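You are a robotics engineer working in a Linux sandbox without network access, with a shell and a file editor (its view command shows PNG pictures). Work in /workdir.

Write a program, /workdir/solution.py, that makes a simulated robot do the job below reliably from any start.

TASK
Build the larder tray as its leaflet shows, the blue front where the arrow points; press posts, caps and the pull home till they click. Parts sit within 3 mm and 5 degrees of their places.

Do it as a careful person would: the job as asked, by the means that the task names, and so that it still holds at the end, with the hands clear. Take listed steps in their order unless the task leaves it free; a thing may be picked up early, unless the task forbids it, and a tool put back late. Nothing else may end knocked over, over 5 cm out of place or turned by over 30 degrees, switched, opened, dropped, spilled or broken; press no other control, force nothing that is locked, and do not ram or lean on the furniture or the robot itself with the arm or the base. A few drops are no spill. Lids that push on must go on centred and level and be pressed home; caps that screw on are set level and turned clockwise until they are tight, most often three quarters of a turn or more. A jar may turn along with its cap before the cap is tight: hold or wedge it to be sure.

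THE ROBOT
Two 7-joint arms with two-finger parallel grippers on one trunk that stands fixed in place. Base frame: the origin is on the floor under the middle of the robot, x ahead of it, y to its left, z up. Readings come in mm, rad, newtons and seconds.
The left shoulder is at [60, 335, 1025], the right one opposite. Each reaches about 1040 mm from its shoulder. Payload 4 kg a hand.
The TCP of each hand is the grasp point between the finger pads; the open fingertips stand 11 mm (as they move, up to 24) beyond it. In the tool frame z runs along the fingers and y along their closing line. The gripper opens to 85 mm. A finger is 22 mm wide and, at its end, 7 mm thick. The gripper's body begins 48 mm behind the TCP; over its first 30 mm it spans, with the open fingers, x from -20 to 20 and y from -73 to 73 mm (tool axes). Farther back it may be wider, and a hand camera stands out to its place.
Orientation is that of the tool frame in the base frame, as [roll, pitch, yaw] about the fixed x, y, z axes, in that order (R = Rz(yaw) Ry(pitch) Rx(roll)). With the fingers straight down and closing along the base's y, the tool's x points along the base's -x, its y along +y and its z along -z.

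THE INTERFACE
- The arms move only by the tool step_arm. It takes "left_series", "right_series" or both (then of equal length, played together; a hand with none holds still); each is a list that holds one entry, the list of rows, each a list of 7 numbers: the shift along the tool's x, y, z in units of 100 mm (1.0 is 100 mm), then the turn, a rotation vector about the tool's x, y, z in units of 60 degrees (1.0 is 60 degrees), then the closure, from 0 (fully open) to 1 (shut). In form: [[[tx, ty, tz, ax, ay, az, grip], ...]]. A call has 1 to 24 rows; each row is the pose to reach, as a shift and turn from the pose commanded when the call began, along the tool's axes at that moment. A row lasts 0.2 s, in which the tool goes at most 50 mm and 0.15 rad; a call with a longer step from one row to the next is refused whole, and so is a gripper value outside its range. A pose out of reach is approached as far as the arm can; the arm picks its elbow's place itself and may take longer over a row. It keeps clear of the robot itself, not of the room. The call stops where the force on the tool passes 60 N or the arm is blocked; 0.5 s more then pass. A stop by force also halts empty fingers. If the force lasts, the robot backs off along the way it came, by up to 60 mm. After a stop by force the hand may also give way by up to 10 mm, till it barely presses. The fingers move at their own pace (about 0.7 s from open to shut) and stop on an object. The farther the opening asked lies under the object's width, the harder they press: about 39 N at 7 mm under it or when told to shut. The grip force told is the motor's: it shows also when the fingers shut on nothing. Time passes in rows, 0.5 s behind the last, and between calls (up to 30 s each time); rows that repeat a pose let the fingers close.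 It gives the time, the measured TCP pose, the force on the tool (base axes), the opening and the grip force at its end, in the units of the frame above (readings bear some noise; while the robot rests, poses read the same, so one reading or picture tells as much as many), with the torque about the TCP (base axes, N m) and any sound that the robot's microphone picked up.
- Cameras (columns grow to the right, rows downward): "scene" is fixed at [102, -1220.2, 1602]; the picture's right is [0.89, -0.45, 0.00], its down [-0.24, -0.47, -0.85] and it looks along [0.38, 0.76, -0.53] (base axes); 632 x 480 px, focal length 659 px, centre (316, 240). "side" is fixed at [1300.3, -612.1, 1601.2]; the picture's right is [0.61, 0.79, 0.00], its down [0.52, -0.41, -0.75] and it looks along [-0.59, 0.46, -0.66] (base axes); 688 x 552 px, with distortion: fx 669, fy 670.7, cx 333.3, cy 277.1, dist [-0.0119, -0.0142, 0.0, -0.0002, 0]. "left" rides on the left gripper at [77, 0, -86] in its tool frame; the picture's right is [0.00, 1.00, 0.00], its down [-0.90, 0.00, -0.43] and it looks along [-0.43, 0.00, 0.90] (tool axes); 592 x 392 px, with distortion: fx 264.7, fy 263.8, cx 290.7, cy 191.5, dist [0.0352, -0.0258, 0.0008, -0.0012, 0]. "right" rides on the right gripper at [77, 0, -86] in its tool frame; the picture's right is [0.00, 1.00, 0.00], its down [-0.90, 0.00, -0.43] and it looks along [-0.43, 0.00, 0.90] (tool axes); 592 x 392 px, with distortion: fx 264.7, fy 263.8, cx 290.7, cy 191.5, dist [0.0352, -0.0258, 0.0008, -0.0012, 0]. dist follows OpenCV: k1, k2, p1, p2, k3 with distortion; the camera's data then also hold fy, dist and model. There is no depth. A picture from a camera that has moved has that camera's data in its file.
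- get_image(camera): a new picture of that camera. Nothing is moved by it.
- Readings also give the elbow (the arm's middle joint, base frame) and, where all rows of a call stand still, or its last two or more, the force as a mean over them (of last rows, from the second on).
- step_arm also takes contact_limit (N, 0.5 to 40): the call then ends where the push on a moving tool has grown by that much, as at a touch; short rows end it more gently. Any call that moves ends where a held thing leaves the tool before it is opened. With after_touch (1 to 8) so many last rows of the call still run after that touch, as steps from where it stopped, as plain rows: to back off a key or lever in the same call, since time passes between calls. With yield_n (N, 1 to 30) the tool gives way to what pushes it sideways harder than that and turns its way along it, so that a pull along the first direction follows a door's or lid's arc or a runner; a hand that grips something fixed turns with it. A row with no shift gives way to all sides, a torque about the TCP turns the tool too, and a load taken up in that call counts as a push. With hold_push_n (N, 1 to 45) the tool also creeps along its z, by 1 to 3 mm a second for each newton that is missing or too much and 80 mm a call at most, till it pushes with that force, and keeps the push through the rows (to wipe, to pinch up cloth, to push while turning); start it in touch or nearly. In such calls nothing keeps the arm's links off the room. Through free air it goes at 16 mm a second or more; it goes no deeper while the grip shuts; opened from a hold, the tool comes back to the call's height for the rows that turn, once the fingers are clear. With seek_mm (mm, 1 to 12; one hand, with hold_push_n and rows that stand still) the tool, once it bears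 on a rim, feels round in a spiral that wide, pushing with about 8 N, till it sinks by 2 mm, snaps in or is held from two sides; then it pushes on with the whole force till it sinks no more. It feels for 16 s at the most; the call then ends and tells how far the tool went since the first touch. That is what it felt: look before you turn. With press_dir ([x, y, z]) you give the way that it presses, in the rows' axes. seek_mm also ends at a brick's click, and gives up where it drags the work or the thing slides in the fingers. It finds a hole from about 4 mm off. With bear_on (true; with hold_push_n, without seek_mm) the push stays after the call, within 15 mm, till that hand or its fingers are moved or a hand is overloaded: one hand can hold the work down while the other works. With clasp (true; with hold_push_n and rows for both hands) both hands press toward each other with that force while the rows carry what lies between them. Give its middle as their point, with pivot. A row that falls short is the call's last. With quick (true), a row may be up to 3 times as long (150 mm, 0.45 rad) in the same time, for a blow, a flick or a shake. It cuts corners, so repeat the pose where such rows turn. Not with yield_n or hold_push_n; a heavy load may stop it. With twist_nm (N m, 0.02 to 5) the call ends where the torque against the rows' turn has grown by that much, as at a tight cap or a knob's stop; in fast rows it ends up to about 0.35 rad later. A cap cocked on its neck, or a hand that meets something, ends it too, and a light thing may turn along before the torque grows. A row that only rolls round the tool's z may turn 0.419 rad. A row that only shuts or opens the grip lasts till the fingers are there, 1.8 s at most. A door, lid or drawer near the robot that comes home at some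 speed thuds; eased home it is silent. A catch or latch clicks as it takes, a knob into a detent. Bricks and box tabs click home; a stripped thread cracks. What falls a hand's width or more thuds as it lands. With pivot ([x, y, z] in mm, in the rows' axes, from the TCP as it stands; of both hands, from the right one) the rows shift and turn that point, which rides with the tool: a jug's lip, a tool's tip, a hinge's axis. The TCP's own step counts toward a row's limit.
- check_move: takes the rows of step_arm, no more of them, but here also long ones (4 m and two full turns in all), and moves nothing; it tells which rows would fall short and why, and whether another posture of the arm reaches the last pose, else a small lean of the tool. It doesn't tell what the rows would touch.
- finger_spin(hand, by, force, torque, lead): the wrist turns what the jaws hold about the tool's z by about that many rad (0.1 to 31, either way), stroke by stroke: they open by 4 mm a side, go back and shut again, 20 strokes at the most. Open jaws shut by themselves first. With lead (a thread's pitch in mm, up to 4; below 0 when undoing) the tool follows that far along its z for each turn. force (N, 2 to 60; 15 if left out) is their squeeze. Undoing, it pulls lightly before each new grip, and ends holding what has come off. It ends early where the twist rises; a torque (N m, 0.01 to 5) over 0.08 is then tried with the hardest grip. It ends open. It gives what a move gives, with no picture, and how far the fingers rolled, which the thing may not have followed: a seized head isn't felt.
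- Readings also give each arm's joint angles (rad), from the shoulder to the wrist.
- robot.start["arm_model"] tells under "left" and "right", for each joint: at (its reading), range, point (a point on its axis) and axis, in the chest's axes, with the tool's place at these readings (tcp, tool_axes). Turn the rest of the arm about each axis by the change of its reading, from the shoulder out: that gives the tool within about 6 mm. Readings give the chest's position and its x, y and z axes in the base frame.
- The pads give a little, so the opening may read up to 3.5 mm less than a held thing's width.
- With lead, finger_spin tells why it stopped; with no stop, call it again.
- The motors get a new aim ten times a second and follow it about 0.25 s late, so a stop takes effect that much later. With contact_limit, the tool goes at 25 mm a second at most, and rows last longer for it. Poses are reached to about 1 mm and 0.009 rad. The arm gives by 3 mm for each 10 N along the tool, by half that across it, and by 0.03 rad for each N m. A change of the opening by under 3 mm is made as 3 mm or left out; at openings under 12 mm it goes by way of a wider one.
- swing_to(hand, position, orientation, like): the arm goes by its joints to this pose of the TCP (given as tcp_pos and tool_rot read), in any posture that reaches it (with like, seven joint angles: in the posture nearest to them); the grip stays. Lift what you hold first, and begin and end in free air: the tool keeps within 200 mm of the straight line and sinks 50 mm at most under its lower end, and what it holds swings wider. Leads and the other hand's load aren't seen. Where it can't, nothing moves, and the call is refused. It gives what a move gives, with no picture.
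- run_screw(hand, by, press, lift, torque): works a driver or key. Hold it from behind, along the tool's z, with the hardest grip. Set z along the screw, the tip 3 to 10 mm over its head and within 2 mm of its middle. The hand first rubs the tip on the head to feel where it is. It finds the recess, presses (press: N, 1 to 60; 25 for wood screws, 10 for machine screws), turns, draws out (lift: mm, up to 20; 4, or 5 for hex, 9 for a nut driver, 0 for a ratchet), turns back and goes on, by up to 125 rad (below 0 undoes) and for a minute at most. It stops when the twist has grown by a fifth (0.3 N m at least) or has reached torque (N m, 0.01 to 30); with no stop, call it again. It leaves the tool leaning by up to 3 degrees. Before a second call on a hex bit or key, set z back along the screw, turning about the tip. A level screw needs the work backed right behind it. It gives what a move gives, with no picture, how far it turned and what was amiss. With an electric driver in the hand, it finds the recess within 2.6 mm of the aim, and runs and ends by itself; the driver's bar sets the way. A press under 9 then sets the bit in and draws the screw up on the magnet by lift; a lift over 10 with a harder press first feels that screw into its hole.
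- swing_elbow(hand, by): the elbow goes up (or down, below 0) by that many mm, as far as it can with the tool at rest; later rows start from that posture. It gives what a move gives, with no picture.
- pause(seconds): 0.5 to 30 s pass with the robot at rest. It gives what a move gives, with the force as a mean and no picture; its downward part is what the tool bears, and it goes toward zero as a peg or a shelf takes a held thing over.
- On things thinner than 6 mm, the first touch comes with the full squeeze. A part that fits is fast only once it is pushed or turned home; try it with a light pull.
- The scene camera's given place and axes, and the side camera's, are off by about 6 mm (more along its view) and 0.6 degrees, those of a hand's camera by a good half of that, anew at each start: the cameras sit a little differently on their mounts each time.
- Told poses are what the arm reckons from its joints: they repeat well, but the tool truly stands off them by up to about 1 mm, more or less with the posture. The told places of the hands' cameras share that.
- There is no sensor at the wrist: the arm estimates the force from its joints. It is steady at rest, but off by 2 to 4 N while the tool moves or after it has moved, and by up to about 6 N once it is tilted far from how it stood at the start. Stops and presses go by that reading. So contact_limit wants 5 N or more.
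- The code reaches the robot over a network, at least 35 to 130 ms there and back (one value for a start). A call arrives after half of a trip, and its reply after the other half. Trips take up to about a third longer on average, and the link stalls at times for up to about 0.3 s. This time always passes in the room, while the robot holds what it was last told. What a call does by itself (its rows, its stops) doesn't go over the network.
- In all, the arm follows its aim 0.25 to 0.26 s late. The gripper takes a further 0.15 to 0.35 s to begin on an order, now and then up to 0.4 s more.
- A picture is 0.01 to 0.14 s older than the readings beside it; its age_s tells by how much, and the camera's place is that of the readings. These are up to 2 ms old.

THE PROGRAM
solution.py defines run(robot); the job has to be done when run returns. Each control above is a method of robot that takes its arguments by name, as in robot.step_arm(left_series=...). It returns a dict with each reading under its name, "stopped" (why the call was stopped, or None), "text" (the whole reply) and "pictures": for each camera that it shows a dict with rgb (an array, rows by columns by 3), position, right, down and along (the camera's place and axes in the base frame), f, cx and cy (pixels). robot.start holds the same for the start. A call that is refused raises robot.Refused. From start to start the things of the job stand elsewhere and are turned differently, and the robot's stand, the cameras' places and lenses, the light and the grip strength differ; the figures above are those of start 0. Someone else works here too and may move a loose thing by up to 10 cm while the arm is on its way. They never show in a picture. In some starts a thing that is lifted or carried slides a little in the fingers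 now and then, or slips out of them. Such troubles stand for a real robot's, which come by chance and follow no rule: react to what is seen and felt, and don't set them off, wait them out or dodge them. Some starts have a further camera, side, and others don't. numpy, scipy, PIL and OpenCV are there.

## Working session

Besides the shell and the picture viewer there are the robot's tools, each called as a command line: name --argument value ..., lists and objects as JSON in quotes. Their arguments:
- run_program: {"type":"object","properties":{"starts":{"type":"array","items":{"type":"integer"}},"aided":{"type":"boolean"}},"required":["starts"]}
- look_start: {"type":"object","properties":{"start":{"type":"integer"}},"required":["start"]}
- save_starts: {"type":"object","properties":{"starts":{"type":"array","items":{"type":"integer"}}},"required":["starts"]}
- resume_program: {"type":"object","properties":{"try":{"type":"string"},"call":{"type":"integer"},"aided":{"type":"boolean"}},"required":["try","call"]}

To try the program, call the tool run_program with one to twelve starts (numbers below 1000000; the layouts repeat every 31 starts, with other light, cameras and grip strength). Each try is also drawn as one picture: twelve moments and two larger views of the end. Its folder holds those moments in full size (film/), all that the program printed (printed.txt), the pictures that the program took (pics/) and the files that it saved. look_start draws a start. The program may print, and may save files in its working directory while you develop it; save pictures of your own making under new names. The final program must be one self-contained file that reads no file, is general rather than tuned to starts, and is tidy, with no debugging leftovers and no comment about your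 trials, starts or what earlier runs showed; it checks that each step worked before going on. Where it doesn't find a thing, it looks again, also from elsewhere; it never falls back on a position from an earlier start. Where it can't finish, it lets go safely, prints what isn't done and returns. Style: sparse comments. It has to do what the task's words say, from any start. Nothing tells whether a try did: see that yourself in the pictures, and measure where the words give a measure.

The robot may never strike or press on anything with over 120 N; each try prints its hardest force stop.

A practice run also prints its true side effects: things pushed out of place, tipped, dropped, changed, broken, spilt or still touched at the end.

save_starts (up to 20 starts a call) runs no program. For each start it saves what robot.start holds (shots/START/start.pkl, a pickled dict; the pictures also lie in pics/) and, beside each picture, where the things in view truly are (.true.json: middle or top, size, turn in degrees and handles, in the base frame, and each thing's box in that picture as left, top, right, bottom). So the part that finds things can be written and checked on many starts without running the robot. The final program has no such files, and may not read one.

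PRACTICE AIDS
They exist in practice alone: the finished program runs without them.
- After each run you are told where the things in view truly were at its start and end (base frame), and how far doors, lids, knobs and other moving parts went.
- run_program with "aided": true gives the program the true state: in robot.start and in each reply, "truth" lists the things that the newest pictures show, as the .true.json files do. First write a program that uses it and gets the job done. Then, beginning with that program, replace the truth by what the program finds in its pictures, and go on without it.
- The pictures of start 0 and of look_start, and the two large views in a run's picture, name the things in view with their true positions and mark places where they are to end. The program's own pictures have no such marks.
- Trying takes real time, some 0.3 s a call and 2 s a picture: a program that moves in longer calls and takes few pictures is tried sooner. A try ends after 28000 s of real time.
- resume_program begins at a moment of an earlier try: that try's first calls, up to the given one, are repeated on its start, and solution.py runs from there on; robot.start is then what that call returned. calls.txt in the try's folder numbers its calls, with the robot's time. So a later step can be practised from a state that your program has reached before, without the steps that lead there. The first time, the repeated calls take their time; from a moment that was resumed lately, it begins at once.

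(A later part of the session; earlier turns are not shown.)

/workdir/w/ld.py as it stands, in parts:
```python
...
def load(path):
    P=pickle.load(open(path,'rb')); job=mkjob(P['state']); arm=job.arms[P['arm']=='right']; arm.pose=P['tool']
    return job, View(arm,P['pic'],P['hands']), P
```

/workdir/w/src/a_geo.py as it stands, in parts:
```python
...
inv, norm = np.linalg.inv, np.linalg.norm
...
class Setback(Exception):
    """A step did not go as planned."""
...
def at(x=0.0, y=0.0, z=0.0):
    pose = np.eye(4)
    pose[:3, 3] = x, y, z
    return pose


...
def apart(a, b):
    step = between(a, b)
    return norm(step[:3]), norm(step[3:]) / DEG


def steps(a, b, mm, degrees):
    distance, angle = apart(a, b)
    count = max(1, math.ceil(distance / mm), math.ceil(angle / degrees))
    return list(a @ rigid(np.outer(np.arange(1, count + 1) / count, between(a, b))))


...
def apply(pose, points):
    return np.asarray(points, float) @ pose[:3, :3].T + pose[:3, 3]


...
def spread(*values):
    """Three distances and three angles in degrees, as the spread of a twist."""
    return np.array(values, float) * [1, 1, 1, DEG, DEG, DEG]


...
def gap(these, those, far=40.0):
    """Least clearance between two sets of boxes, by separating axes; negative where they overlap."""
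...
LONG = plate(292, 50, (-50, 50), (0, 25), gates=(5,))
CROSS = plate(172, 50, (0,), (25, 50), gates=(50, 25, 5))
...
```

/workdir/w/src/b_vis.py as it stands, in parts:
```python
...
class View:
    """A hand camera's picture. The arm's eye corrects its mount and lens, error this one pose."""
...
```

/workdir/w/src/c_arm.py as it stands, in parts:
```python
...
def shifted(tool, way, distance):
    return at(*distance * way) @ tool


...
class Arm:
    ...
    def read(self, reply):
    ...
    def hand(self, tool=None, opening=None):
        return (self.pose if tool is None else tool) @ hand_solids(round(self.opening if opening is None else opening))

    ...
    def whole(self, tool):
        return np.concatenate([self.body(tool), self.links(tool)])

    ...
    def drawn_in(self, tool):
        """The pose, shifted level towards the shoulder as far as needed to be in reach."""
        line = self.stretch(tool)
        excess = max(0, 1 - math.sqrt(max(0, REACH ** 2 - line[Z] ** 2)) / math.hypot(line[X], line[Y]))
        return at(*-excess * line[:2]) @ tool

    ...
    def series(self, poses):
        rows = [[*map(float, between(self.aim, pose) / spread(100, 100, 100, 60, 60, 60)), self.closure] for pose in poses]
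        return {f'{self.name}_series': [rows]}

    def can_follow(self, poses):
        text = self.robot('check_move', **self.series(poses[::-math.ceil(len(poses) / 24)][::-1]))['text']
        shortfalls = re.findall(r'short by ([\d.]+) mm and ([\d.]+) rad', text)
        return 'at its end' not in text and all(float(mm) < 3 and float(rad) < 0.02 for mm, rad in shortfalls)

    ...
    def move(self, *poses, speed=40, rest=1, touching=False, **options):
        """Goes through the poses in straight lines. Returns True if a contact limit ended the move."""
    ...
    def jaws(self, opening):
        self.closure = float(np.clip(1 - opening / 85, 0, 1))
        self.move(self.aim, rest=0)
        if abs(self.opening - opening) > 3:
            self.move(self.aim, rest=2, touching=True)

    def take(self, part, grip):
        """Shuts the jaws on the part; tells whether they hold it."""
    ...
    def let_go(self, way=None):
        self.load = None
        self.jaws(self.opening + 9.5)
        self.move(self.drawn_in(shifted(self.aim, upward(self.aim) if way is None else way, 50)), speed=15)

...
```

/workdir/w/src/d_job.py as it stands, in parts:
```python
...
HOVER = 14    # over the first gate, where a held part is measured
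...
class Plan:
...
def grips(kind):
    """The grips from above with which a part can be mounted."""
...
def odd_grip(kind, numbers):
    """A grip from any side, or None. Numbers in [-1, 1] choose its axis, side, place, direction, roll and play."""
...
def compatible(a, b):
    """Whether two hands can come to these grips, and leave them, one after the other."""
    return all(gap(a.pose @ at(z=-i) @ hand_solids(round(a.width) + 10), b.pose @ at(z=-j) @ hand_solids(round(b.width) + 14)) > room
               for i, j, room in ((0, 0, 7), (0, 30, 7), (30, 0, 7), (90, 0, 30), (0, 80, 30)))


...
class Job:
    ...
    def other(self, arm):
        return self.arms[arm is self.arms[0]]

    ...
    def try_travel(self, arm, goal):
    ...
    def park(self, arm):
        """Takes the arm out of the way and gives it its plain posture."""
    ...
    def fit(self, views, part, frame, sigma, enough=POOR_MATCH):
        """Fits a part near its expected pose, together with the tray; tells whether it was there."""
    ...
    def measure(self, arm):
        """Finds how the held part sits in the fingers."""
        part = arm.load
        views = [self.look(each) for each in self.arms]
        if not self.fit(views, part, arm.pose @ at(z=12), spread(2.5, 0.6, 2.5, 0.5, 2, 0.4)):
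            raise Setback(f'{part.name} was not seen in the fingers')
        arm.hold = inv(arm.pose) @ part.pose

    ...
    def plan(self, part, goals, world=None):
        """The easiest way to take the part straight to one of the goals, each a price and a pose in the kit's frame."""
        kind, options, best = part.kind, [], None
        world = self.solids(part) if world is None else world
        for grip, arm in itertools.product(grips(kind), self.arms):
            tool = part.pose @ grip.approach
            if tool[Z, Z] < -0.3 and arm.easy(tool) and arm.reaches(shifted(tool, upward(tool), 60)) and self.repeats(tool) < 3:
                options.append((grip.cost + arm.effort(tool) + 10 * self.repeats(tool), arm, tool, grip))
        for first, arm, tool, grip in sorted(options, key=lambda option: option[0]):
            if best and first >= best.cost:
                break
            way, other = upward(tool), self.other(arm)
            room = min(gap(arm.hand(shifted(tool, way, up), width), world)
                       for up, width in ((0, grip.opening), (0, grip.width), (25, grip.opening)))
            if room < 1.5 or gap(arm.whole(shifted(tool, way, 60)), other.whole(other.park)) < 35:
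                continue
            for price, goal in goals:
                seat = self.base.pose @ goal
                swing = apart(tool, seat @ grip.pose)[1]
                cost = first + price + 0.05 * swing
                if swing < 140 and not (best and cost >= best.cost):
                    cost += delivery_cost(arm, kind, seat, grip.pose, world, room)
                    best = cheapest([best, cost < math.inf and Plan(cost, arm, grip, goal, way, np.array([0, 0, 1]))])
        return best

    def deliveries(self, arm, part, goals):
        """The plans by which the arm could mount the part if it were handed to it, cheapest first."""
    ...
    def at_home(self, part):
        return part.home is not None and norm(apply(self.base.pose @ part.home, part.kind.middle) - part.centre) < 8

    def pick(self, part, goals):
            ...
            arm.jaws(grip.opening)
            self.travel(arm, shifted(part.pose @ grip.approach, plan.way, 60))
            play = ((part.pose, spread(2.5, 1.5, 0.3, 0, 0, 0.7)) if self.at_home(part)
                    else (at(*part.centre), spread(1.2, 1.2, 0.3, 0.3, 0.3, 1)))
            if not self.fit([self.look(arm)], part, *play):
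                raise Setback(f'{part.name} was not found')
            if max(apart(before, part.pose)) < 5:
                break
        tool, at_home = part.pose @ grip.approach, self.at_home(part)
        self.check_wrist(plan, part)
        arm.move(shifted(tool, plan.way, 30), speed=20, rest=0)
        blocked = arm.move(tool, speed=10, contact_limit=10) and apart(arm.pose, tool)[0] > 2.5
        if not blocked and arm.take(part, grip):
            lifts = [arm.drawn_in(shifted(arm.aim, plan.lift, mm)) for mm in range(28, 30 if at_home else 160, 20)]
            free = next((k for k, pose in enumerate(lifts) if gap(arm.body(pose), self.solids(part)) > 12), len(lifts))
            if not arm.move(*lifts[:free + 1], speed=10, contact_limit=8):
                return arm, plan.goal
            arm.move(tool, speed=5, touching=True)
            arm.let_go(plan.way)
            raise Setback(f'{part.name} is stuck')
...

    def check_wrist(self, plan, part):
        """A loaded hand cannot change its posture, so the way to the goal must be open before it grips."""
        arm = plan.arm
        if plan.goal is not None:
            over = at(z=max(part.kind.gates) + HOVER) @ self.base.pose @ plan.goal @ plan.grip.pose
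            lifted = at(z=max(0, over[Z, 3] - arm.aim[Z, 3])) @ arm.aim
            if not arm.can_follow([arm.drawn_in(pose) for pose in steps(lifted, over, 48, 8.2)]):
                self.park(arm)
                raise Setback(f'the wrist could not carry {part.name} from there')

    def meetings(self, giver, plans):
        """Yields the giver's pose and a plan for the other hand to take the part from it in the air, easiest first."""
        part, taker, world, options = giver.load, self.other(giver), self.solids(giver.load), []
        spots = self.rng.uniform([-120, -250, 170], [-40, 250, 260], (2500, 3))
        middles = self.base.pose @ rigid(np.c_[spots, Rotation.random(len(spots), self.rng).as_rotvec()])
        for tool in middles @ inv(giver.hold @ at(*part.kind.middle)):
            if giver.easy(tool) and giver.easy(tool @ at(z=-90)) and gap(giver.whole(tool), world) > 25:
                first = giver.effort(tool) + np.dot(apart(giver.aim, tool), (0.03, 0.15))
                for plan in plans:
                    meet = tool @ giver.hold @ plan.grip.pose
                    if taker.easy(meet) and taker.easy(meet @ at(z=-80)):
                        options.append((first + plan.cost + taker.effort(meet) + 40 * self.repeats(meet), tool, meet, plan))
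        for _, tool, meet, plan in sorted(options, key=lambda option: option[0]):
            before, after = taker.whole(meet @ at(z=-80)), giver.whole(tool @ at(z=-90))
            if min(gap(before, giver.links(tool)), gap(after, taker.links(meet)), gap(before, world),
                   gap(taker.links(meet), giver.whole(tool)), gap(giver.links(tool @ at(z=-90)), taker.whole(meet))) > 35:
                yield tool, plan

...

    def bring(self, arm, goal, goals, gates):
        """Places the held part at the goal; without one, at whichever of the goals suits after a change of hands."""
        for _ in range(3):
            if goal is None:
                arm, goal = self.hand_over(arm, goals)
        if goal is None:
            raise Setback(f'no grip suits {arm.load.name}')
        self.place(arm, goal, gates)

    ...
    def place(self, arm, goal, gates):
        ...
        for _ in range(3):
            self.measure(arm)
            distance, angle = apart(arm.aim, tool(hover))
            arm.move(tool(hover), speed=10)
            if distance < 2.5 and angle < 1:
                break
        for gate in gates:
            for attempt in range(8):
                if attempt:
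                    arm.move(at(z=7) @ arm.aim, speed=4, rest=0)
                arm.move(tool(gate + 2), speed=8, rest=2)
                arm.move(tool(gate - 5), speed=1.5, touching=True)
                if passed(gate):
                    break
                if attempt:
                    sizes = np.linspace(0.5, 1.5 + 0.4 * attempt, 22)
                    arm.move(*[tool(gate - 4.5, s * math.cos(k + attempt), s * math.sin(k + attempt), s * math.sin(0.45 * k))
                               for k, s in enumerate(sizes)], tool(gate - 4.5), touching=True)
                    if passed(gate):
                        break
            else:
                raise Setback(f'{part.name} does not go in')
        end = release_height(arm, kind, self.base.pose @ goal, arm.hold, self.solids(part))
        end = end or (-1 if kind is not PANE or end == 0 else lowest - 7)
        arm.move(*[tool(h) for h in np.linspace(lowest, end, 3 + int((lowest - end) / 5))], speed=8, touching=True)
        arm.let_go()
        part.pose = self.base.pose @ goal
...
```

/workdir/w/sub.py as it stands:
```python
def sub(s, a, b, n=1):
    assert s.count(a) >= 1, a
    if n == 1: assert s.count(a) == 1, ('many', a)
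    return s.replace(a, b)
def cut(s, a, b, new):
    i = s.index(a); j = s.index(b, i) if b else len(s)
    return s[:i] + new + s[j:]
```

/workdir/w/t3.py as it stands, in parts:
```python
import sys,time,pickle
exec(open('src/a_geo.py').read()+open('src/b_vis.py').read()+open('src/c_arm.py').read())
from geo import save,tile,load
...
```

```bash
cd /workdir; cat w/src/z_dev.py; cat w/mk.sh; cat w/sub.py; cat w/ld.py
```

```text
# ======================= dev harness =======================
import pickle, os, time, json, traceback
np.set_printoptions(precision=2, suppress=True, linewidth=200)
LOG = open('log.txt', 'w')
def log(*a): print(*a, file=LOG, flush=True)
def say(*a): log(*a); print(*a, flush=True)
class Spy:
    def __init__(s, robot):
        s.r, s.start, s.Refused, s.n, s.truth, s.t = robot, robot.start, robot.Refused, 0, robot.start.get('truth'), robot.start['t']
        s.log = open('moves.txt', 'w'); s.busy = 0
    def __getattr__(s, name):
        f = getattr(s.r, name)
        def call(**kw):
            t0 = time.time(); r = f(**kw); s.busy += time.time() - t0; s.n += 1; s.truth = r.get('truth', s.truth); s.t = r.get('t', s.t)
            ex = ' | '.join(l for l in r['text'].split('\n') if not l.startswith(('left_', 'right_', 'chest', 't:', 'head pan')) and 'joints allow' not in l and l.strip()) if name != 'get_image' else ''
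            if name == 'check_move':
                if 'every row' not in r['text']: log(f'   [{s.n}] check: {r["text"][:300]}')
                return r
            for h in ('left', 'right'):
                if h + '_series' in kw or kw.get('hand') == h:
                    print(s.n, s.t, name, h[0], len(kw.get(h + '_series', [[]])[0]), 'p', r[h + '_tcp_pos'], 'f', r[h + '_ft_force'], 'w', r[h + '_opening'], r[h + '_finger_force'], 'q', np.array(r[h + '_joint angles']), 'e', np.round(r[h + '_elbow']).astype(int), ex[:300], file=s.log, flush=True)
            if ex and 'stops so far' not in ex[:14]: (log if ex == 'heard: snap' else say)(f'   [{s.n}] {ex[:200]}')
            return r
        return call
def true_of(part):
    if not SPY.truth or part.pose is None: return ''
    c = part.centre; t = min(SPY.truth, key=lambda t: norm(c - t['centre']))
    return f"true{np.array(t['centre']) - c} yaw {t['yaw']} tilt {t.get('tilt')}" if norm(c - t['centre']) < 25 else ''
NPIC = [0]
_adjust = adjust
LAST = {}; SH = []
def adjust(*a, **k):
    r = _adjust(*a, **k); LAST.update(r); SH.append(round(list(r.values())[-1], 2)); return r
def dump(job, views, things, tag):
    ims = []
    for v in views:
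        im = cv2.resize(v.image.astype(np.uint8), None, fx=2, fy=2, interpolation=cv2.INTER_CUBIC)
        for th in things:
            if th.pose is None: continue
            P, _ = v.visible(th, job.solids(th))
            if len(P):
                for u in v.project(apply(th.pose, P)): cv2.circle(im, (int(round(u[0] * 2 + .5)), int(round(u[1] * 2 + .5))), 1, (255, 0, 0) if th is things[0] else (0, 255, 0), -1)
        ims.append(im)
    cv2.imwrite(f'v{SPY.n:04d}_{tag}.jpg'.replace(' ', ''), np.hstack(ims)[..., ::-1], [cv2.IMWRITE_JPEG_QUALITY, 85])
def snapshot(job):
    return {'things': [(t.pose, t.seat, t.done) for t in [job.base, job.fixtures, *job.parts]],
            'arms': [(a.eye, a.aim, a.closure, job.parts.index(a.load) if a.load else None, a.hold) for a in job.arms], 'grips': [a.grip and (a.grip.cost, a.grip.pose, a.grip.patch, a.grip.roll, a.grip.width, a.grip.opening) for a in job.arms], 'handled': job.handled and job.parts.index(job.handled)}
def restore(job, S):
    for t, v in zip([job.base, job.fixtures, *job.parts], S['things']): t.pose, t.done = v[0], v[2]
    for t, v in zip(job.parts, S['things'][2:]): t.seat = v[1]
    if CFG.get('relay'): job.lay_out()
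    for a, v in zip(job.arms, S['arms']):
        a.eye, a.aim, a.closure, k, a.hold = v; a.load = None if k is None else job.parts[k]
    for a, g in zip(job.arms, S.get('grips', [None] * 2)): a.grip = g and Grip(*g)
_look = Job.look
def look(self, arm):
    v = _look(self, arm)
    pickle.dump({'pic': v.lens, 'arm': arm.name, 'hands': v.hands, 'tool': arm.pose, 'state': snapshot(self), 'truth': SPY.truth}, open(f'p{SPY.n:04d}.pkl', 'wb'))
    return v
Job.look = look
_fit = Job.fit
def fit(self, views, part, *a, **k):
    before = part.pose; ok = _fit(self, views, part, *a, **k)
    seat = min((self.base.pose @ g for _, g in self.seats(part)), key=lambda s: apart(s, part.pose)[1]); U = spread(1, 1, 1, 1, 1, 1)
    e = between(seat, part.pose) / U
    m = between(before, part.pose) / U
    (say if norm(m[:3]) > 4.5 or norm(m[3:]) > 3 or LAST.get(part, 0) < 0.6 else log)(f'  fit[{SPY.n}] t={SPY.t:.0f} {part.name} q={LAST.get(part, 0):.2f}/{LAST.get(self.base, 0):.2f} moved{between(before, part.pose) / U}', f'seat{e}' if norm(e[:2]) < 30 else '', true_of(part))
    dump(self, views, [part, *self.tray()[0]], part.name)
    return ok
Job.fit = fit
def planner(name):
    f = getattr(Job, name)
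    def plan(self, part, *a):
        t = time.time(); P = f(self, part, *a); out = say if name == 'rescue' else log
        if P:
            g = P.grip; tool = part.pose @ g.approach
            out(f'  {name} {part.name}: {P.arm.name} cost {P.cost:.0f}/{g.cost:.0f} w {g.width:.0f}/{g.opening:.0f} roll {g.roll:.0f} dir {tool[:3, 2]} patch {(g.patch[:3, 3] - part.kind.middle).round()} strain {np.array(P.arm.strain(tool)).round()} ({time.time() - t:.0f}s)')
        else: out(f'  {name} {part.name}: none')
        return P
    setattr(Job, name, plan)
planner('plan'); planner('rescue')
_settle = Job.settle
def settle(self, views, part):
    rough = part.pose; SH.clear(); ok = _settle(self, views, part); B = inv(self.base.pose); U = spread(1, 1, 1, 1, 1, 1)
    r = sum(c.rate((part.pose @ at(*part.kind.middle))[None], .5) for c in CL[-len(views):]).ravel()
    say(f'  settle[{SPY.n}] {part.name} {ok} shares {np.array(SH[2::2])} odds {r[0] / r[2]:.2f} at {apply(B, part.centre).round()} up {part.pose[Z, :3]} gap {gap(part.solids, self.solids(part)):.1f} moved {norm(part.centre - apply(rough, part.kind.middle)):.0f} {true_of(part)}')
    dump(self, views, [part], 'settle'); pickle.dump((self.parts.index(part), part.pose, ok), open(f'f{SPY.n:04d}.pkl', 'wb'))
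    return ok
Job.settle = settle
CL = []
_guess = guess_part
def guess_part(clues, *a):
    CL[:] = clues; pose = _guess(clues, *a); r = sum(c.rate((pose @ at(*clues[0].kind.middle))[None], .5) for c in clues).ravel()
    log(f'  guess[{SPY.n}] {apply(inv(a[0]) @ pose, clues[0].kind.middle).round()} {r.round()}'); return pose
_hand_over = Job.hand_over
def hand_over(self, giver, goals):
    keep(self, 'hand-over'); taker, goal = _hand_over(self, giver, goals); g = taker.grip
    say(f'  handed[{SPY.n}] to {taker.name} w {g.width:.0f} cost {g.cost:.0f} goal {goal is not None}'); return taker, goal
Job.hand_over = hand_over
_place = Job.place
def place(self, arm, goal, gates):
    part = arm.load; drops = CFG.get('drop', {}).get(part.name)
    if drops and len(gates) == len(part.kind.gates) and norm(goal[:2, 3] - part.seat[:2, 3]) < 1:
        share = drops.pop(0); end = over_seat(arm, part.kind, self.base.pose @ goal, arm.hold, gates[0] + HOVER)
        if part.kind in (CAP, PULL) and share > 0:
            way = []; self.try_travel = lambda a, g: way.append(g); self.skirt(arm, end); del self.try_travel
            start = arm.aim; poses = []
            for g in way + [end]: poses += self.route(arm, g) or []; arm.aim = poses[-1]
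            arm.aim = start
        else: poses = self.route(arm, end)
        n = max(1, round(abs(share) * len(poses)))
        if n > 1: arm.move(*poses[:n - 1], speed=48, rest=0)
        arm.closure = float(np.clip(1 - (arm.opening + 25) / 85, 0, 1)); arm.load = None
        rows = poses[n - 1:n + 2]; arm.move(*rows, speed=48, rest=2); part.pose = arm.pose @ arm.hold
        raise Setback(f'{part.name} dropped on purpose at {n}/{len(poses)}')
    _place(self, arm, goal, gates)
Job.place = place
_locate = Job.locate_cap
def locate_cap(self, spot):
    n = SPY.n; pose = _locate(self, spot); B = inv(self.base.pose); q = [v for k, v in LAST.items() if k.name == 'cap'][-1:]
    (say if pose is None else log)(f'  cap[{n}-{SPY.n}] spot {apply(B, spot).round()} q {np.array(q)}', None if pose is None else f'{apply(B @ pose, [0, 0, 6])} up {pose[:3, 2]} {true_of(Thing("c", CAP, pose=pose))}')
    return pose
Job.locate_cap = locate_cap
def keep(job, tag):
    pickle.dump(snapshot(job), open(f's{SPY.n:04d}.pkl', 'wb')); log(f'== {tag} call {SPY.n} t={SPY.t} real={time.time() - T0:.0f} robot={SPY.busy:.0f}')
_mount = Job.mount
class Halt(BaseException): pass
def mount(self, part):
    if part.done or part.name in CFG.get('skip', []): part.done = part.done or None; return
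    if CFG.pop('recover', 0): self.handled = part; raise Setback('resumed after a setback')
    keep(self, part.name)
    if part.name == CFG.get('stop'): raise Halt
    _mount(self, part)
Job.mount = mount
_recover = Job.recover
def recover(self):
    keep(self, 'setback')
    if CFG.get('halt') and not any(w in WHY[0] for w in ('purpose', 'resumed', 'slipped')):
        CFG['halt'] -= 1
        if not CFG['halt']: raise Halt
    _recover(self)
Job.recover = recover
WHY = ['']
def _init(self, *a):
    Exception.__init__(self, *a); WHY[0] = a[0]; log('  setback at call', SPY.n); log(*a, ' < '.join(f.name for f in traceback.extract_stack()[-2:-9:-1]))
Setback.__init__ = _init
_build = Job.build
def build(self):
    try: _build(self)
    except Setback: raise
    except Exception: say(traceback.format_exc()[-900:]); raise
Job.build = build
_calibrate = Job.calibrate
def calibrate(job):
    if SPY.start['t'] > 0:
        restore(job, pickle.load(open(CFG['state'], 'rb'))); SPY.n = CFG.get('n') or int(CFG['state'][-8:-4])
        P = pickle.load(open('/workdir/shots/0/start.pkl', 'rb'))['pictures']
        for a in job.arms: job.last_view[a] = View(a, P[a.name], None)
        Job.sort_panels = Job.clear_caps = lambda s: None
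    else:
        _calibrate(job); log(job.base.pose[:3, 3], heading(job.base.pose), [a.eye[:3] for a in job.arms])
Job.calibrate = calibrate
_run = run
def run(robot):
    global SPY, T0
    T0 = time.time(); SPY = Spy(robot)
    try: _run(SPY)
    except Halt: say('halted')
    say('end', SPY.n, round(time.time() - T0))
#!/bin/bash
# usage: mk.sh 'python dict'
cd /workdir/w; (cat src/[a-y]_*.py; echo "CFG = ${1:-{\}}"; cat src/z_dev.py) > ../solution.py; python3 -m py_compile ../solution.py
def sub(s, a, b, n=1):
    assert s.count(a) >= 1, a
    if n == 1: assert s.count(a) == 1, ('many', a)
    return s.replace(a, b)
def cut(s, a, b, new):
    i = s.index(a); j = s.index(b, i) if b else len(s)
    return s[:i] + new + s[j:]
import pickle,sys,glob,os,time
for f in sorted(glob.glob('/workdir/w/src/[a-y]_*.py')): exec(compile(open(f).read(),f,'exec'))
np.set_printoptions(precision=2, suppress=True, linewidth=200)
class FakeRobot:
    def __init__(s,n=0): s.start=pickle.load(open(f'/workdir/shots/{n}/start.pkl','rb'))
def mkjob(S,n=0):
    job=Job(FakeRobot(n))
    for t, v in zip([job.base, job.fixtures, *job.parts], S['things']): t.pose, t.done = v[0], v[2]
    for a, v in zip(job.arms, S['arms']):
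        a.eye, a.aim, a.closure, k, a.hold = v; a.load = None if k is None else job.parts[k]
    return job
def load(path):
    P=pickle.load(open(path,'rb')); job=mkjob(P['state']); arm=job.arms[P['arm']=='right']; arm.pose=P['tool']
    return job, View(arm,P['pic'],P['hands']), P
```

View /workdir/runs/029_start1007/v0346_crossdivider1.jpg

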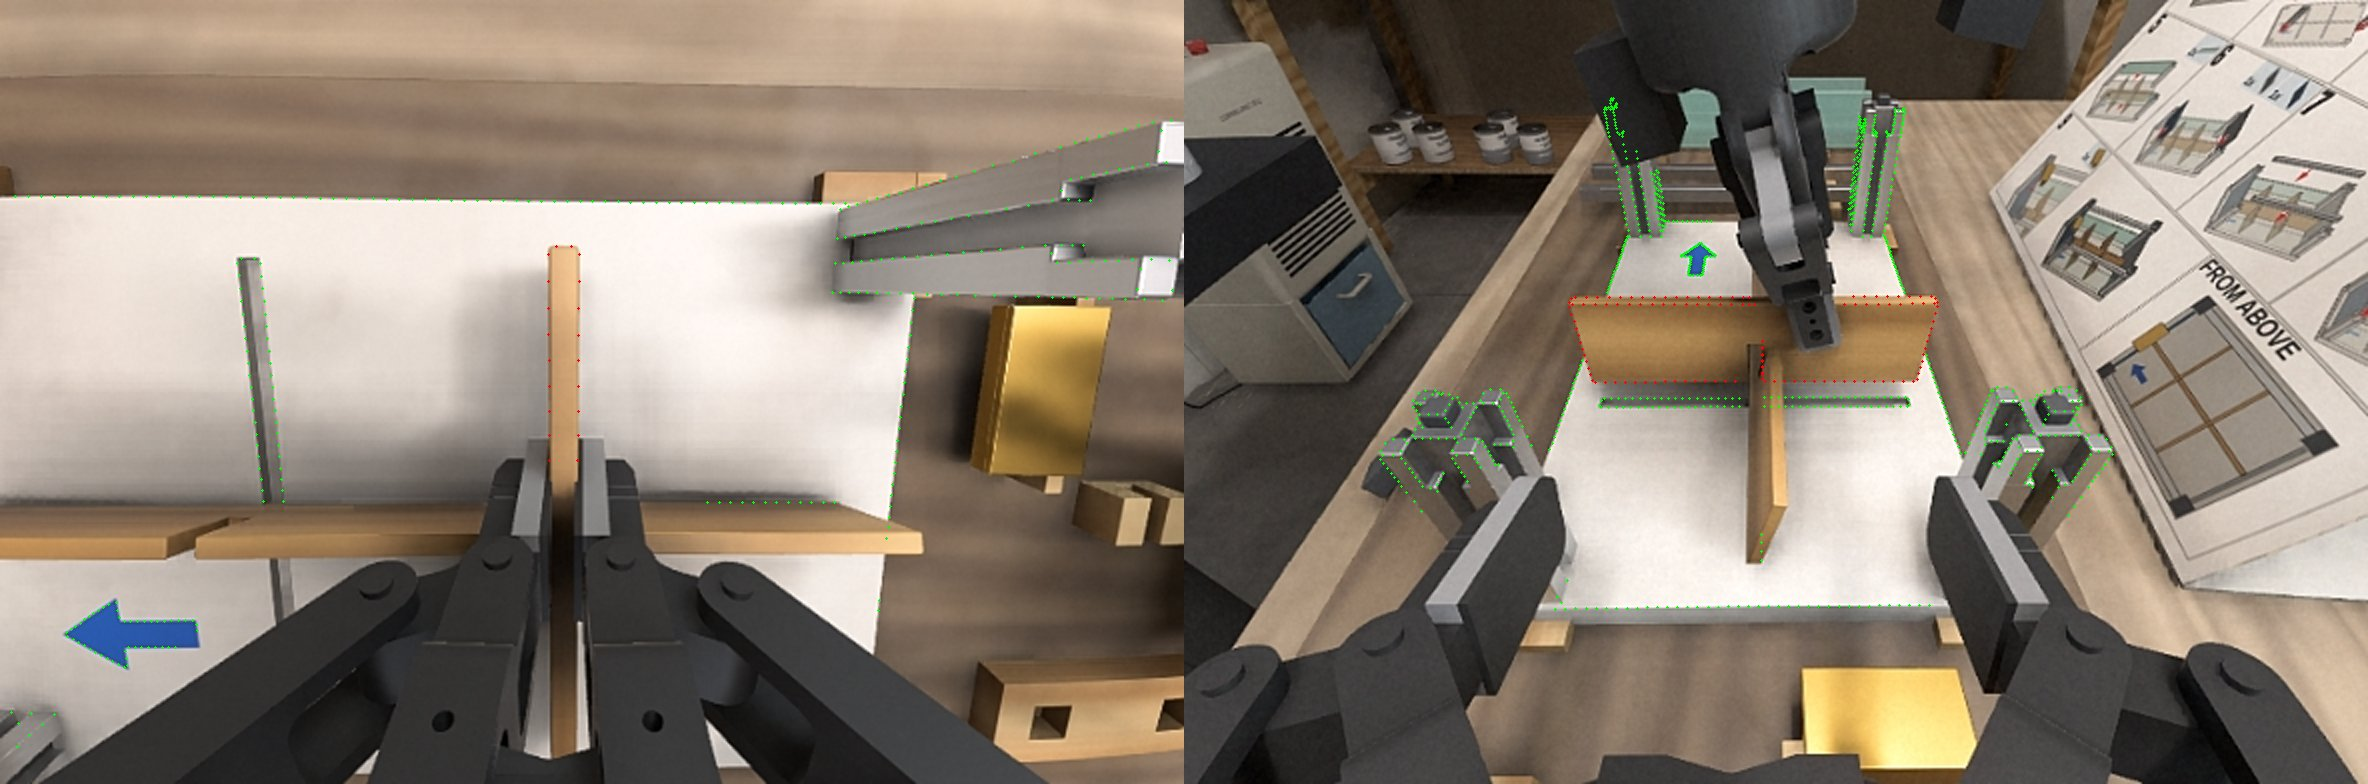

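View /workdir/runs/029_start1007/v0311_settle.jpg

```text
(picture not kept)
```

```bash
cd /workdir/w; cp -r src src_v4; cat > e1.py <<'EOF'
from sub import *
p='src/d_job.py'; s=open(p).read()
s=sub(s,'''        tool, at_home = part.pose @ grip.approach, self.at_home(part)
        self.check_wrist(plan, part)
''','''        tool, at_home = part.pose @ grip.approach, self.at_home(part)
        if not self.wrist_allows(plan, part):
            raise Setback(f'the wrist could not carry {part.name} from there')
''')
s=cut(s,'    def check_wrist(','    def meetings(','''    def wrist_allows(self, plan, part):
        """A loaded hand cannot change its posture, so the way to the goal must be open before it grips."""
        arm = plan.arm
        if plan.goal is None:
            return True
        over = at(z=max(part.kind.gates) + HOVER) @ self.base.pose @ plan.goal @ inv(upright(part.kind, plan.grip).hold)
        lifted = at(z=max(0, over[Z, 3] - arm.aim[Z, 3])) @ arm.aim
        if arm.can_follow([arm.drawn_in(pose) for pose in steps(lifted, over, 48, 8.2)], alone=True):
            return True
        self.park(arm)
        return False

''')
s=sub(s,"@ plan.goal @ inv(upright(part.kind, plan.grip).hold)","@ plan.goal @ upright(part.kind, plan.grip).pose")
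s=cut(s,'    def hand_over(','    def bring(','''    def second_grips(self, giver, goals):
        """Plans for the other hand: in a grip for mounting the part, else in one that leaves room for such a grip."""
        part, taker, held = giver.load, self.other(giver), replace(giver.grip, pose=inv(giver.hold))
        plans = (plan for plan in self.deliveries(taker, part, goals) if compatible(held, plan.grip))
        yield list(itertools.islice(plans, 40))
        later = self.deliveries(giver, part, goals)[:40]
        odd = (odd_grip(part.kind, numbers * (np.arange(8) != 6)) for numbers in self.rng.uniform(-1, 1, (5000, 8)))
        plans = (Plan(grip.cost, taker, grip) for grip in sorted(filter(None, odd), key=lambda grip: grip.cost)
                 if compatible(held, grip) and any(compatible(grip, plan.grip) for plan in later))
        yield list(itertools.islice(plans, 40))

    def meet(self, giver, goals):
        """Brings the hands face to face; returns the plan for the second one."""
        part, taker = giver.load, self.other(giver)
        self.park(taker)
        for plans in filter(None, self.second_grips(giver, goals)):
            for tool, plan in itertools.islice(self.meetings(giver, plans), 30):
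                if self.try_travel(giver, tool) and self.try_travel(taker, part.pose @ plan.grip.pose @ at(z=-80)):
                    self.tried.append(part.pose @ plan.grip.pose)
                    if self.wrist_allows(plan, part):
                        return plan
        raise Setback(f'{part.name} cannot change hands')

    def hand_over(self, giver, goals):
        """Passes the held part to the other hand. Returns that arm and the goal that its grip suits."""
        part, taker = giver.load, self.other(giver)
        for _ in range(3):
            plan, expected = self.meet(giver, goals), giver.hold
            taker.jaws(plan.grip.width + 14)
            self.measure(giver)
            if compatible(replace(giver.grip, pose=inv(giver.hold)), plan.grip) and max(apart(expected, giver.hold)) < 12:
                break
        else:
            raise Setback(f'{part.name} shifts in the fingers')
        tool = part.pose @ plan.grip.pose
        taker.move(tool @ at(z=-50), speed=15, rest=0)
        if taker.move(tool, speed=10, contact_limit=8) or not taker.take(part, upright(part.kind, plan.grip)):
            taker.move(tool @ at(z=-80), speed=15)
            raise Setback(f'the second hand missed {part.name}')
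        giver.let_go(-giver.aim[:3, Z])
        giver.move(giver.aim @ at(z=-40), speed=20)
        return taker, plan.goal

''')
s=sub(s,'''            room = min(gap(arm.hand(shifted(tool, way, up), width), world)
                       for up, width in ((0, grip.opening), (0, grip.width), (25, grip.opening)))
''','''            path = [tool, shifted(tool, way, 25), shifted(tool, way, 60), at(z=35) @ shifted(tool, way, 60)]
            room = gap(np.concatenate([arm.hand(tool, grip.width), *(arm.hand(pose, grip.opening) for pose in path)]), world)
''')
s=sub(s,"gap(arm.whole(shifted(tool, way, 60)), other.whole(other.park)) < 35","gap(arm.whole(path[2]), other.whole(other.park)) < 35")
s=sub(s,'''    def place(self, arm, goal, gates):
''','''    def sway(self, part, goal, gate):
        """How far along a cross divider the notch that it meets stands off: the long divider may lean in its groove."""
        if part.kind is not CROSS or gate != CROSS.gates[1]:
            return 0
        mate = next(other for other in self.parts if other.kind is LONG)
        upright = mate.pose = self.base.pose @ mate.seat
        self.fit(list(self.last_view.values()), mate, upright @ at(z=2.5), spread(0.3, 0.2, 0.1, 6, 0, 0.1))
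        sway = apply(inv(self.base.pose @ goal) @ mate.pose, [0, 0, gate])[X]
        mate.pose = upright
        return sway

    def place(self, arm, goal, gates):
''')
s=sub(s,'''                if attempt:
                    arm.move(at(z=7) @ arm.aim, speed=4, rest=0)
                arm.move(tool(gate + 2), speed=8, rest=2)
                arm.move(tool(gate - 5), speed=1.5, touching=True)
''','''                x = self.sway(part, goal, gate) if attempt else 0
                if attempt:
                    arm.move(at(z=7) @ arm.aim, speed=4, rest=0)
                arm.move(tool(gate + 2, x), speed=8, rest=2)
                arm.move(tool(gate - 5, x), speed=1.5, touching=True)
''')
s=sub(s,'''                    arm.move(*[tool(gate - 4.5, s * math.cos(k + attempt), s * math.sin(k + attempt), s * math.sin(0.45 * k))
                               for k, s in enumerate(sizes)], tool(gate - 4.5), touching=True)
''','''                    arm.move(*[tool(gate - 4.5, x + s * math.cos(k + attempt), s * math.sin(k + attempt), s * math.sin(0.45 * k))
                               for k, s in enumerate(sizes)], tool(gate - 4.5, x), touching=True)
''')
s=s.replace("        upright = mate.pose = self.base.pose @ mate.seat\n","        seat = mate.pose = self.base.pose @ mate.seat\n").replace("mate, upright @ at(z=2.5)","mate, seat @ at(z=2.5)").replace("        mate.pose = upright\n","        mate.pose = seat\n")
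open(p,'w').write(s)
p='src/c_arm.py'; s=open(p).read()
s=sub(s,'''    def can_follow(self, poses):
        text = self.robot('check_move', **self.series(poses[::-math.ceil(len(poses) / 24)][::-1]))['text']
''','''    def can_follow(self, poses, alone=False):
        text = self.robot('check_move', **self.series(poses[::-math.ceil(len(poses) / 24)][::-1]))['text']
        if alone and 'meet the other arm' in text:
            return True
''')
open(p,'w').write(s)
EOF
python3 e1.py; cat t33.py; cat > t36.py <<'EOF'
exec(open('ld.py').read())
job,v1,P=load('/workdir/runs/029_start1007/p0345.pkl'); P2=pickle.load(open('/workdir/runs/029_start1007/p0346.pkl','rb'))
arm=job.arms[P2['arm']=='right']; arm.pose=P2['tool']; v2=View(arm,P2['pic'],P2['hands'])
job.last_view={v1.arm:v1,arm:v2}
part=job.parts[5]; print(part.name, job.sway(part, part.seat, 25), [t for t in P2['truth'] if 'long' in t['name']])
EOF
OMP_NUM_THREADS=1 python3 t36.py
```

```text
exec(open("/workdir/w/t22.py").read().rsplit("\nif __name__",1)[0])
LOGS=[]
def move(self,*poses,**k):
    self.aim=self.pose=poses[-1]; self.elbow=self.elbow_for(self.pose)
    if self.load: self.load.pose=self.pose@self.hold
    return False
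Arm.move=move; Arm.can_follow=lambda s,p: all(s.excess(q,(85,118,175))<1 for q in p); Arm.tangled=lambda s:False
def jaws(self,o): self.opening=o
Arm.jaws=jaws
_take=Arm.take
def take(self,part,grip):
    self.jaws=lambda o:None; self.opening=grip.width; r=_take(self,part,grip); del self.jaws
    LOGS.append(f'{self.name[0]}{grip.width:.0f}/c{grip.cost:.0f}/r{grip.roll:.0f}'); return r
Arm.take=take
def home(self): self.move(self.park)
Arm.swing_home=home
Job.look=lambda s,a:None; Job.fit=lambda *a:True; Job.measure=lambda *a:None
def place(self,arm,goal,gates):
    k=arm.load.kind; self.travel(arm,over_seat(arm,k,self.base.pose@goal,arm.hold,k.gates[0]+HOVER))
Job.place=place
if __name__=='__main__':
  for arg in sys.argv[1:]:
    k,*only=map(int,arg.split(':'))
    t=time.time(); out=[]
    for i,(yc,a,b) in [o for o in enumerate(D[k]) if o[0] in only or not only]:
        job=scene(yc,k); part=job.parts[k]; part.pose=job.base.pose@b
        for a_ in job.arms: a_.joints=np.zeros(7)
        if part.home is not None and max(apart(part.home,b))<9 or job.seated(part): continue
        part.pose=at(z=max(0,-gap(part.solids,job.solids(part))))@part.pose
        part.pose=max((part.pose@part.kind.turned(X,a) for a in part.kind.tumbles),key=lambda p:p[2,2]); LOGS.clear()
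        try: job.bring(*job.pick(part,job.seats(part)),job.seats(part),part.kind.gates); out.append(f'{i}:'+'>'.join(LOGS))
        except Setback as e: out.append(f'{i}:'+'>'.join(LOGS)+f' FAIL({str(e)[-22:]})')
    print(part.name,round(time.time()-t),' '.join(out),flush=True)
cross divider 1 4.798003592770061 [{'name': 'long divider', 'centre': [719.0, 19.0, 788.0], 'size': [292.0, 6.0, 50.0], 'yaw': -90.0, 'tilt': 13, 'foot_top_z': [763.0, 813.0]}]
```

```bash
cd /workdir/w; sed -i 's/Arm.can_follow=lambda s,p:/Arm.can_follow=lambda s,p,**k:/' t33.py; (OMP_NUM_THREADS=1 nice nohup python3 t33.py 0 3 4 5 7 8 9 10 11 12 13 16 17 > t33.out 2>&1 &); ./mk.sh '{"state":"/workdir/runs/027_start1007/s0289.pkl","recover":1,"halt":3}'
```

```text
(no output)
```

resume_program --try "027_start1007" --call 289 --aided true

```text
start 1007: the program ran to its end; ended at 958 s after 364 calls; force stops 0; side effects: none; picture: runs/030_start1007/film.png
truly, at the start (base frame, mm): side pane middle [695.0, 440.0, 785.0], turned 0.0 degrees; gallery rail middle [695.0, 285.0, 770.0], turned 0.0 degrees; side pane middle [695.0, 390.0, 785.0], turned 0.0 degrees; gallery rail middle [695.0, 237.0, 770.0], turned 0.0 degrees; front panel middle [763.0, -398.0, 803.0], turned -90.0 degrees; back panel middle [763.0, -346.0, 803.0], turned -90.0 degrees; long divider middle [695.0, 338.0, 781.0], turned 0.0 degrees; cross divider middle [763.0, -294.0, 781.0], turned -90.0 degrees; cross divider middle [763.0, -242.0, 781.0], turned -90.0 degrees; corner post middle [625.0, -221.0, 811.0], turned -90.0 degrees; post cap middle [526.0, -62.0, 756.0], turned -63.0 degrees; corner post middle [625.0, -277.0, 811.0], turned -90.0 degrees; post cap middle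 [564.0, -185.0, 758.0], turned 170.0 degrees; corner post middle [625.0, -333.0, 811.0], turned -90.0 degrees; post cap middle [554.0, -274.0, 758.0], turned 4.0 degrees; corner post middle [625.0, -389.0, 811.0], turned -90.0 degrees
truly, at the end (base frame, mm): side pane middle [568.0, 4.0, 755.0], turned -91.0 degrees; gallery rail middle [695.0, 285.0, 770.0], turned 0.0 degrees; side pane middle [805.0, 20.0, 797.0], turned -90.0 degrees; gallery rail middle [695.0, 237.0, 770.0], turned 0.0 degrees; front panel middle [763.0, -398.0, 803.0], turned -90.0 degrees; back panel middle [763.0, -346.0, 803.0], turned -90.0 degrees; long divider middle [715.0, 20.0, 788.0], turned -90.0 degrees; cross divider middle [715.0, 69.0, 788.0], turned -90.0 degrees; cross divider middle [716.0, -31.0, 788.0], turned -90.0 degrees; corner post middle [804.0, 170.0, 814.0], turned -1.0 degrees; post cap middle [518.0, -62.0, 753.0], turned -71.0 degrees; corner post middle [806.0, -130.0, 814.0], turned -179.0 degrees; post cap middle [564.0, -185.0, 758.0], turned 170.0 degrees; corner post middle [624.0, 169.0, 814.0], turned -89.0 degrees; post cap middle [554.0, -274.0, 758.0], turned 4.0 degrees; corner post middle [626.0, -131.0, 814.0], turned -90.0 degrees
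-4.66  0.32] true[ -0.26 -24.79   2.95] yaw -89.0 tilt 5
  fit[537] t=758 side pane 2 q=0.85/0.96 moved[ 1.11  0.48  1.24  0.03 -3.21  0.31] seat[ 1.47  0.4  92.84 -0.07 -3.69  0.44] 
  fit[540] t=764 side pane 2 q=0.85/0.96 moved[ 4.26  0.11  2.05 -0.04 -4.76 -0.02] seat[ 2.46 -0.35 90.86 -0.13 -4.55  0.11] true[ -0.82 -24.05   2.93] yaw -90.0 tilt 5
  fit[545] t=768 side pane 2 q=0.87/0.96 moved[ 2.04 -0.52  0.95 -0.08 -3.94  0.11] seat[ 1.18  0.15 92.34 -0.16 -3.9  -0.04] true[ -0.28 -24.64   2.42] yaw -90.0 tilt 4
  fit[548] t=774 side pane 2 q=0.86/0.97 moved[ 2.97  0.46  2.34  0.05 -5.08  0.13] seat[ 2.29 -1.   90.19 -0.23 -4.75 -0.04] 
  fit[553] t=779 side pane 2 q=0.81/0.97 moved[ 2.87 -0.27  1.59 -0.02 -4.16  0.07] seat[ 1.61  0.24 92.29 -0.11 -3.92  0.25] 
  fit[556] t=786 side pane 2 q=0.82/0.97 moved[ 5.57  0.08  2.55  0.03 -5.46  0.05] seat[ 4.02 -1.15 90.54 -0.4  -4.68  0.21] true[ -0.05 -23.39   2.25] yaw -90.0 tilt 5
  fit[561] t=790 side pane 2 q=0.80/0.97 moved[ 3.1   0.04  1.79  0.   -4.31  0.16] seat[ 2.17 -0.18 91.75 -0.1  -4.07  0.19] true[ -0.88 -22.72   2.02] yaw -90.0 tilt 4
  fit[564] t=796 side pane 2 q=0.86/0.95 moved[ 2.68 -0.1   2.26 -0.05 -5.53  0.08] seat[ 0.67 -0.79 90.67 -0.06 -4.44  0.16] true[ -0.3  -23.82   3.1 ] yaw -90.0 tilt 5
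  fit[569] t=801 side pane 2 q=0.81/0.95 moved[ 3.65  0.31  2.14 -0.08 -4.89 -0.08] seat[ 1.87  0.17 91.52  3.12 -4.27 -0.16] true[ -0.65 -23.31   2.3 ] yaw -90.0 tilt 5
  fit[572] t=807 side pane 2 q=0.77/0.93 moved[ 3.34 -0.1   2.53 -0.02 -5.86  0.09] seat[ 1.44 -0.63 91.1   6.19 -4.69 -0.  ] true[ -0.28 -23.05   2.86] yaw -90.0 tilt 7
  fit[581] t=817 side pane 2 q=0.83/0.95 moved[-2.35 -3.23 -0.21 -3.39  0.17 -4.75] seat[-0.71 -3.48 74.27  6.21  0.22 -4.98] 
   [583] left hand out of reach, approached as far as the arm can: row 1 (row 1: the arm is stretched; short by 0.0 mm and 0.07 rad)
Setback: the left arm was stopped (out of reach)
Setback: the right arm cannot withdraw
  settle[610] side pane 2 False shares [0.22 0.23 0.25 0.23] odds 0.01 at [-233. -253.   27.] up [0.25 0.95 0.18] gap -4.9 moved 3 
  settle[633] side pane 2 False shares [0.23 0.24 0.26 0.24] odds 0.01 at [-233. -250.   28.] up [0.26 0.94 0.21] gap -5.1 moved 3 
  settle[653] side pane 2 True shares [0.96 0.95 0.96 0.95] odds 0.88 at [-147.  -14.  -14.] up [-0.   -1.    0.05] gap -3.0 moved 3 true[-0.05 -0.57  1.95] yaw -91.0 tilt 90
  rescue side pane 2: none
Setback: side pane 2 cannot be gripped
halted
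end 653 747
```

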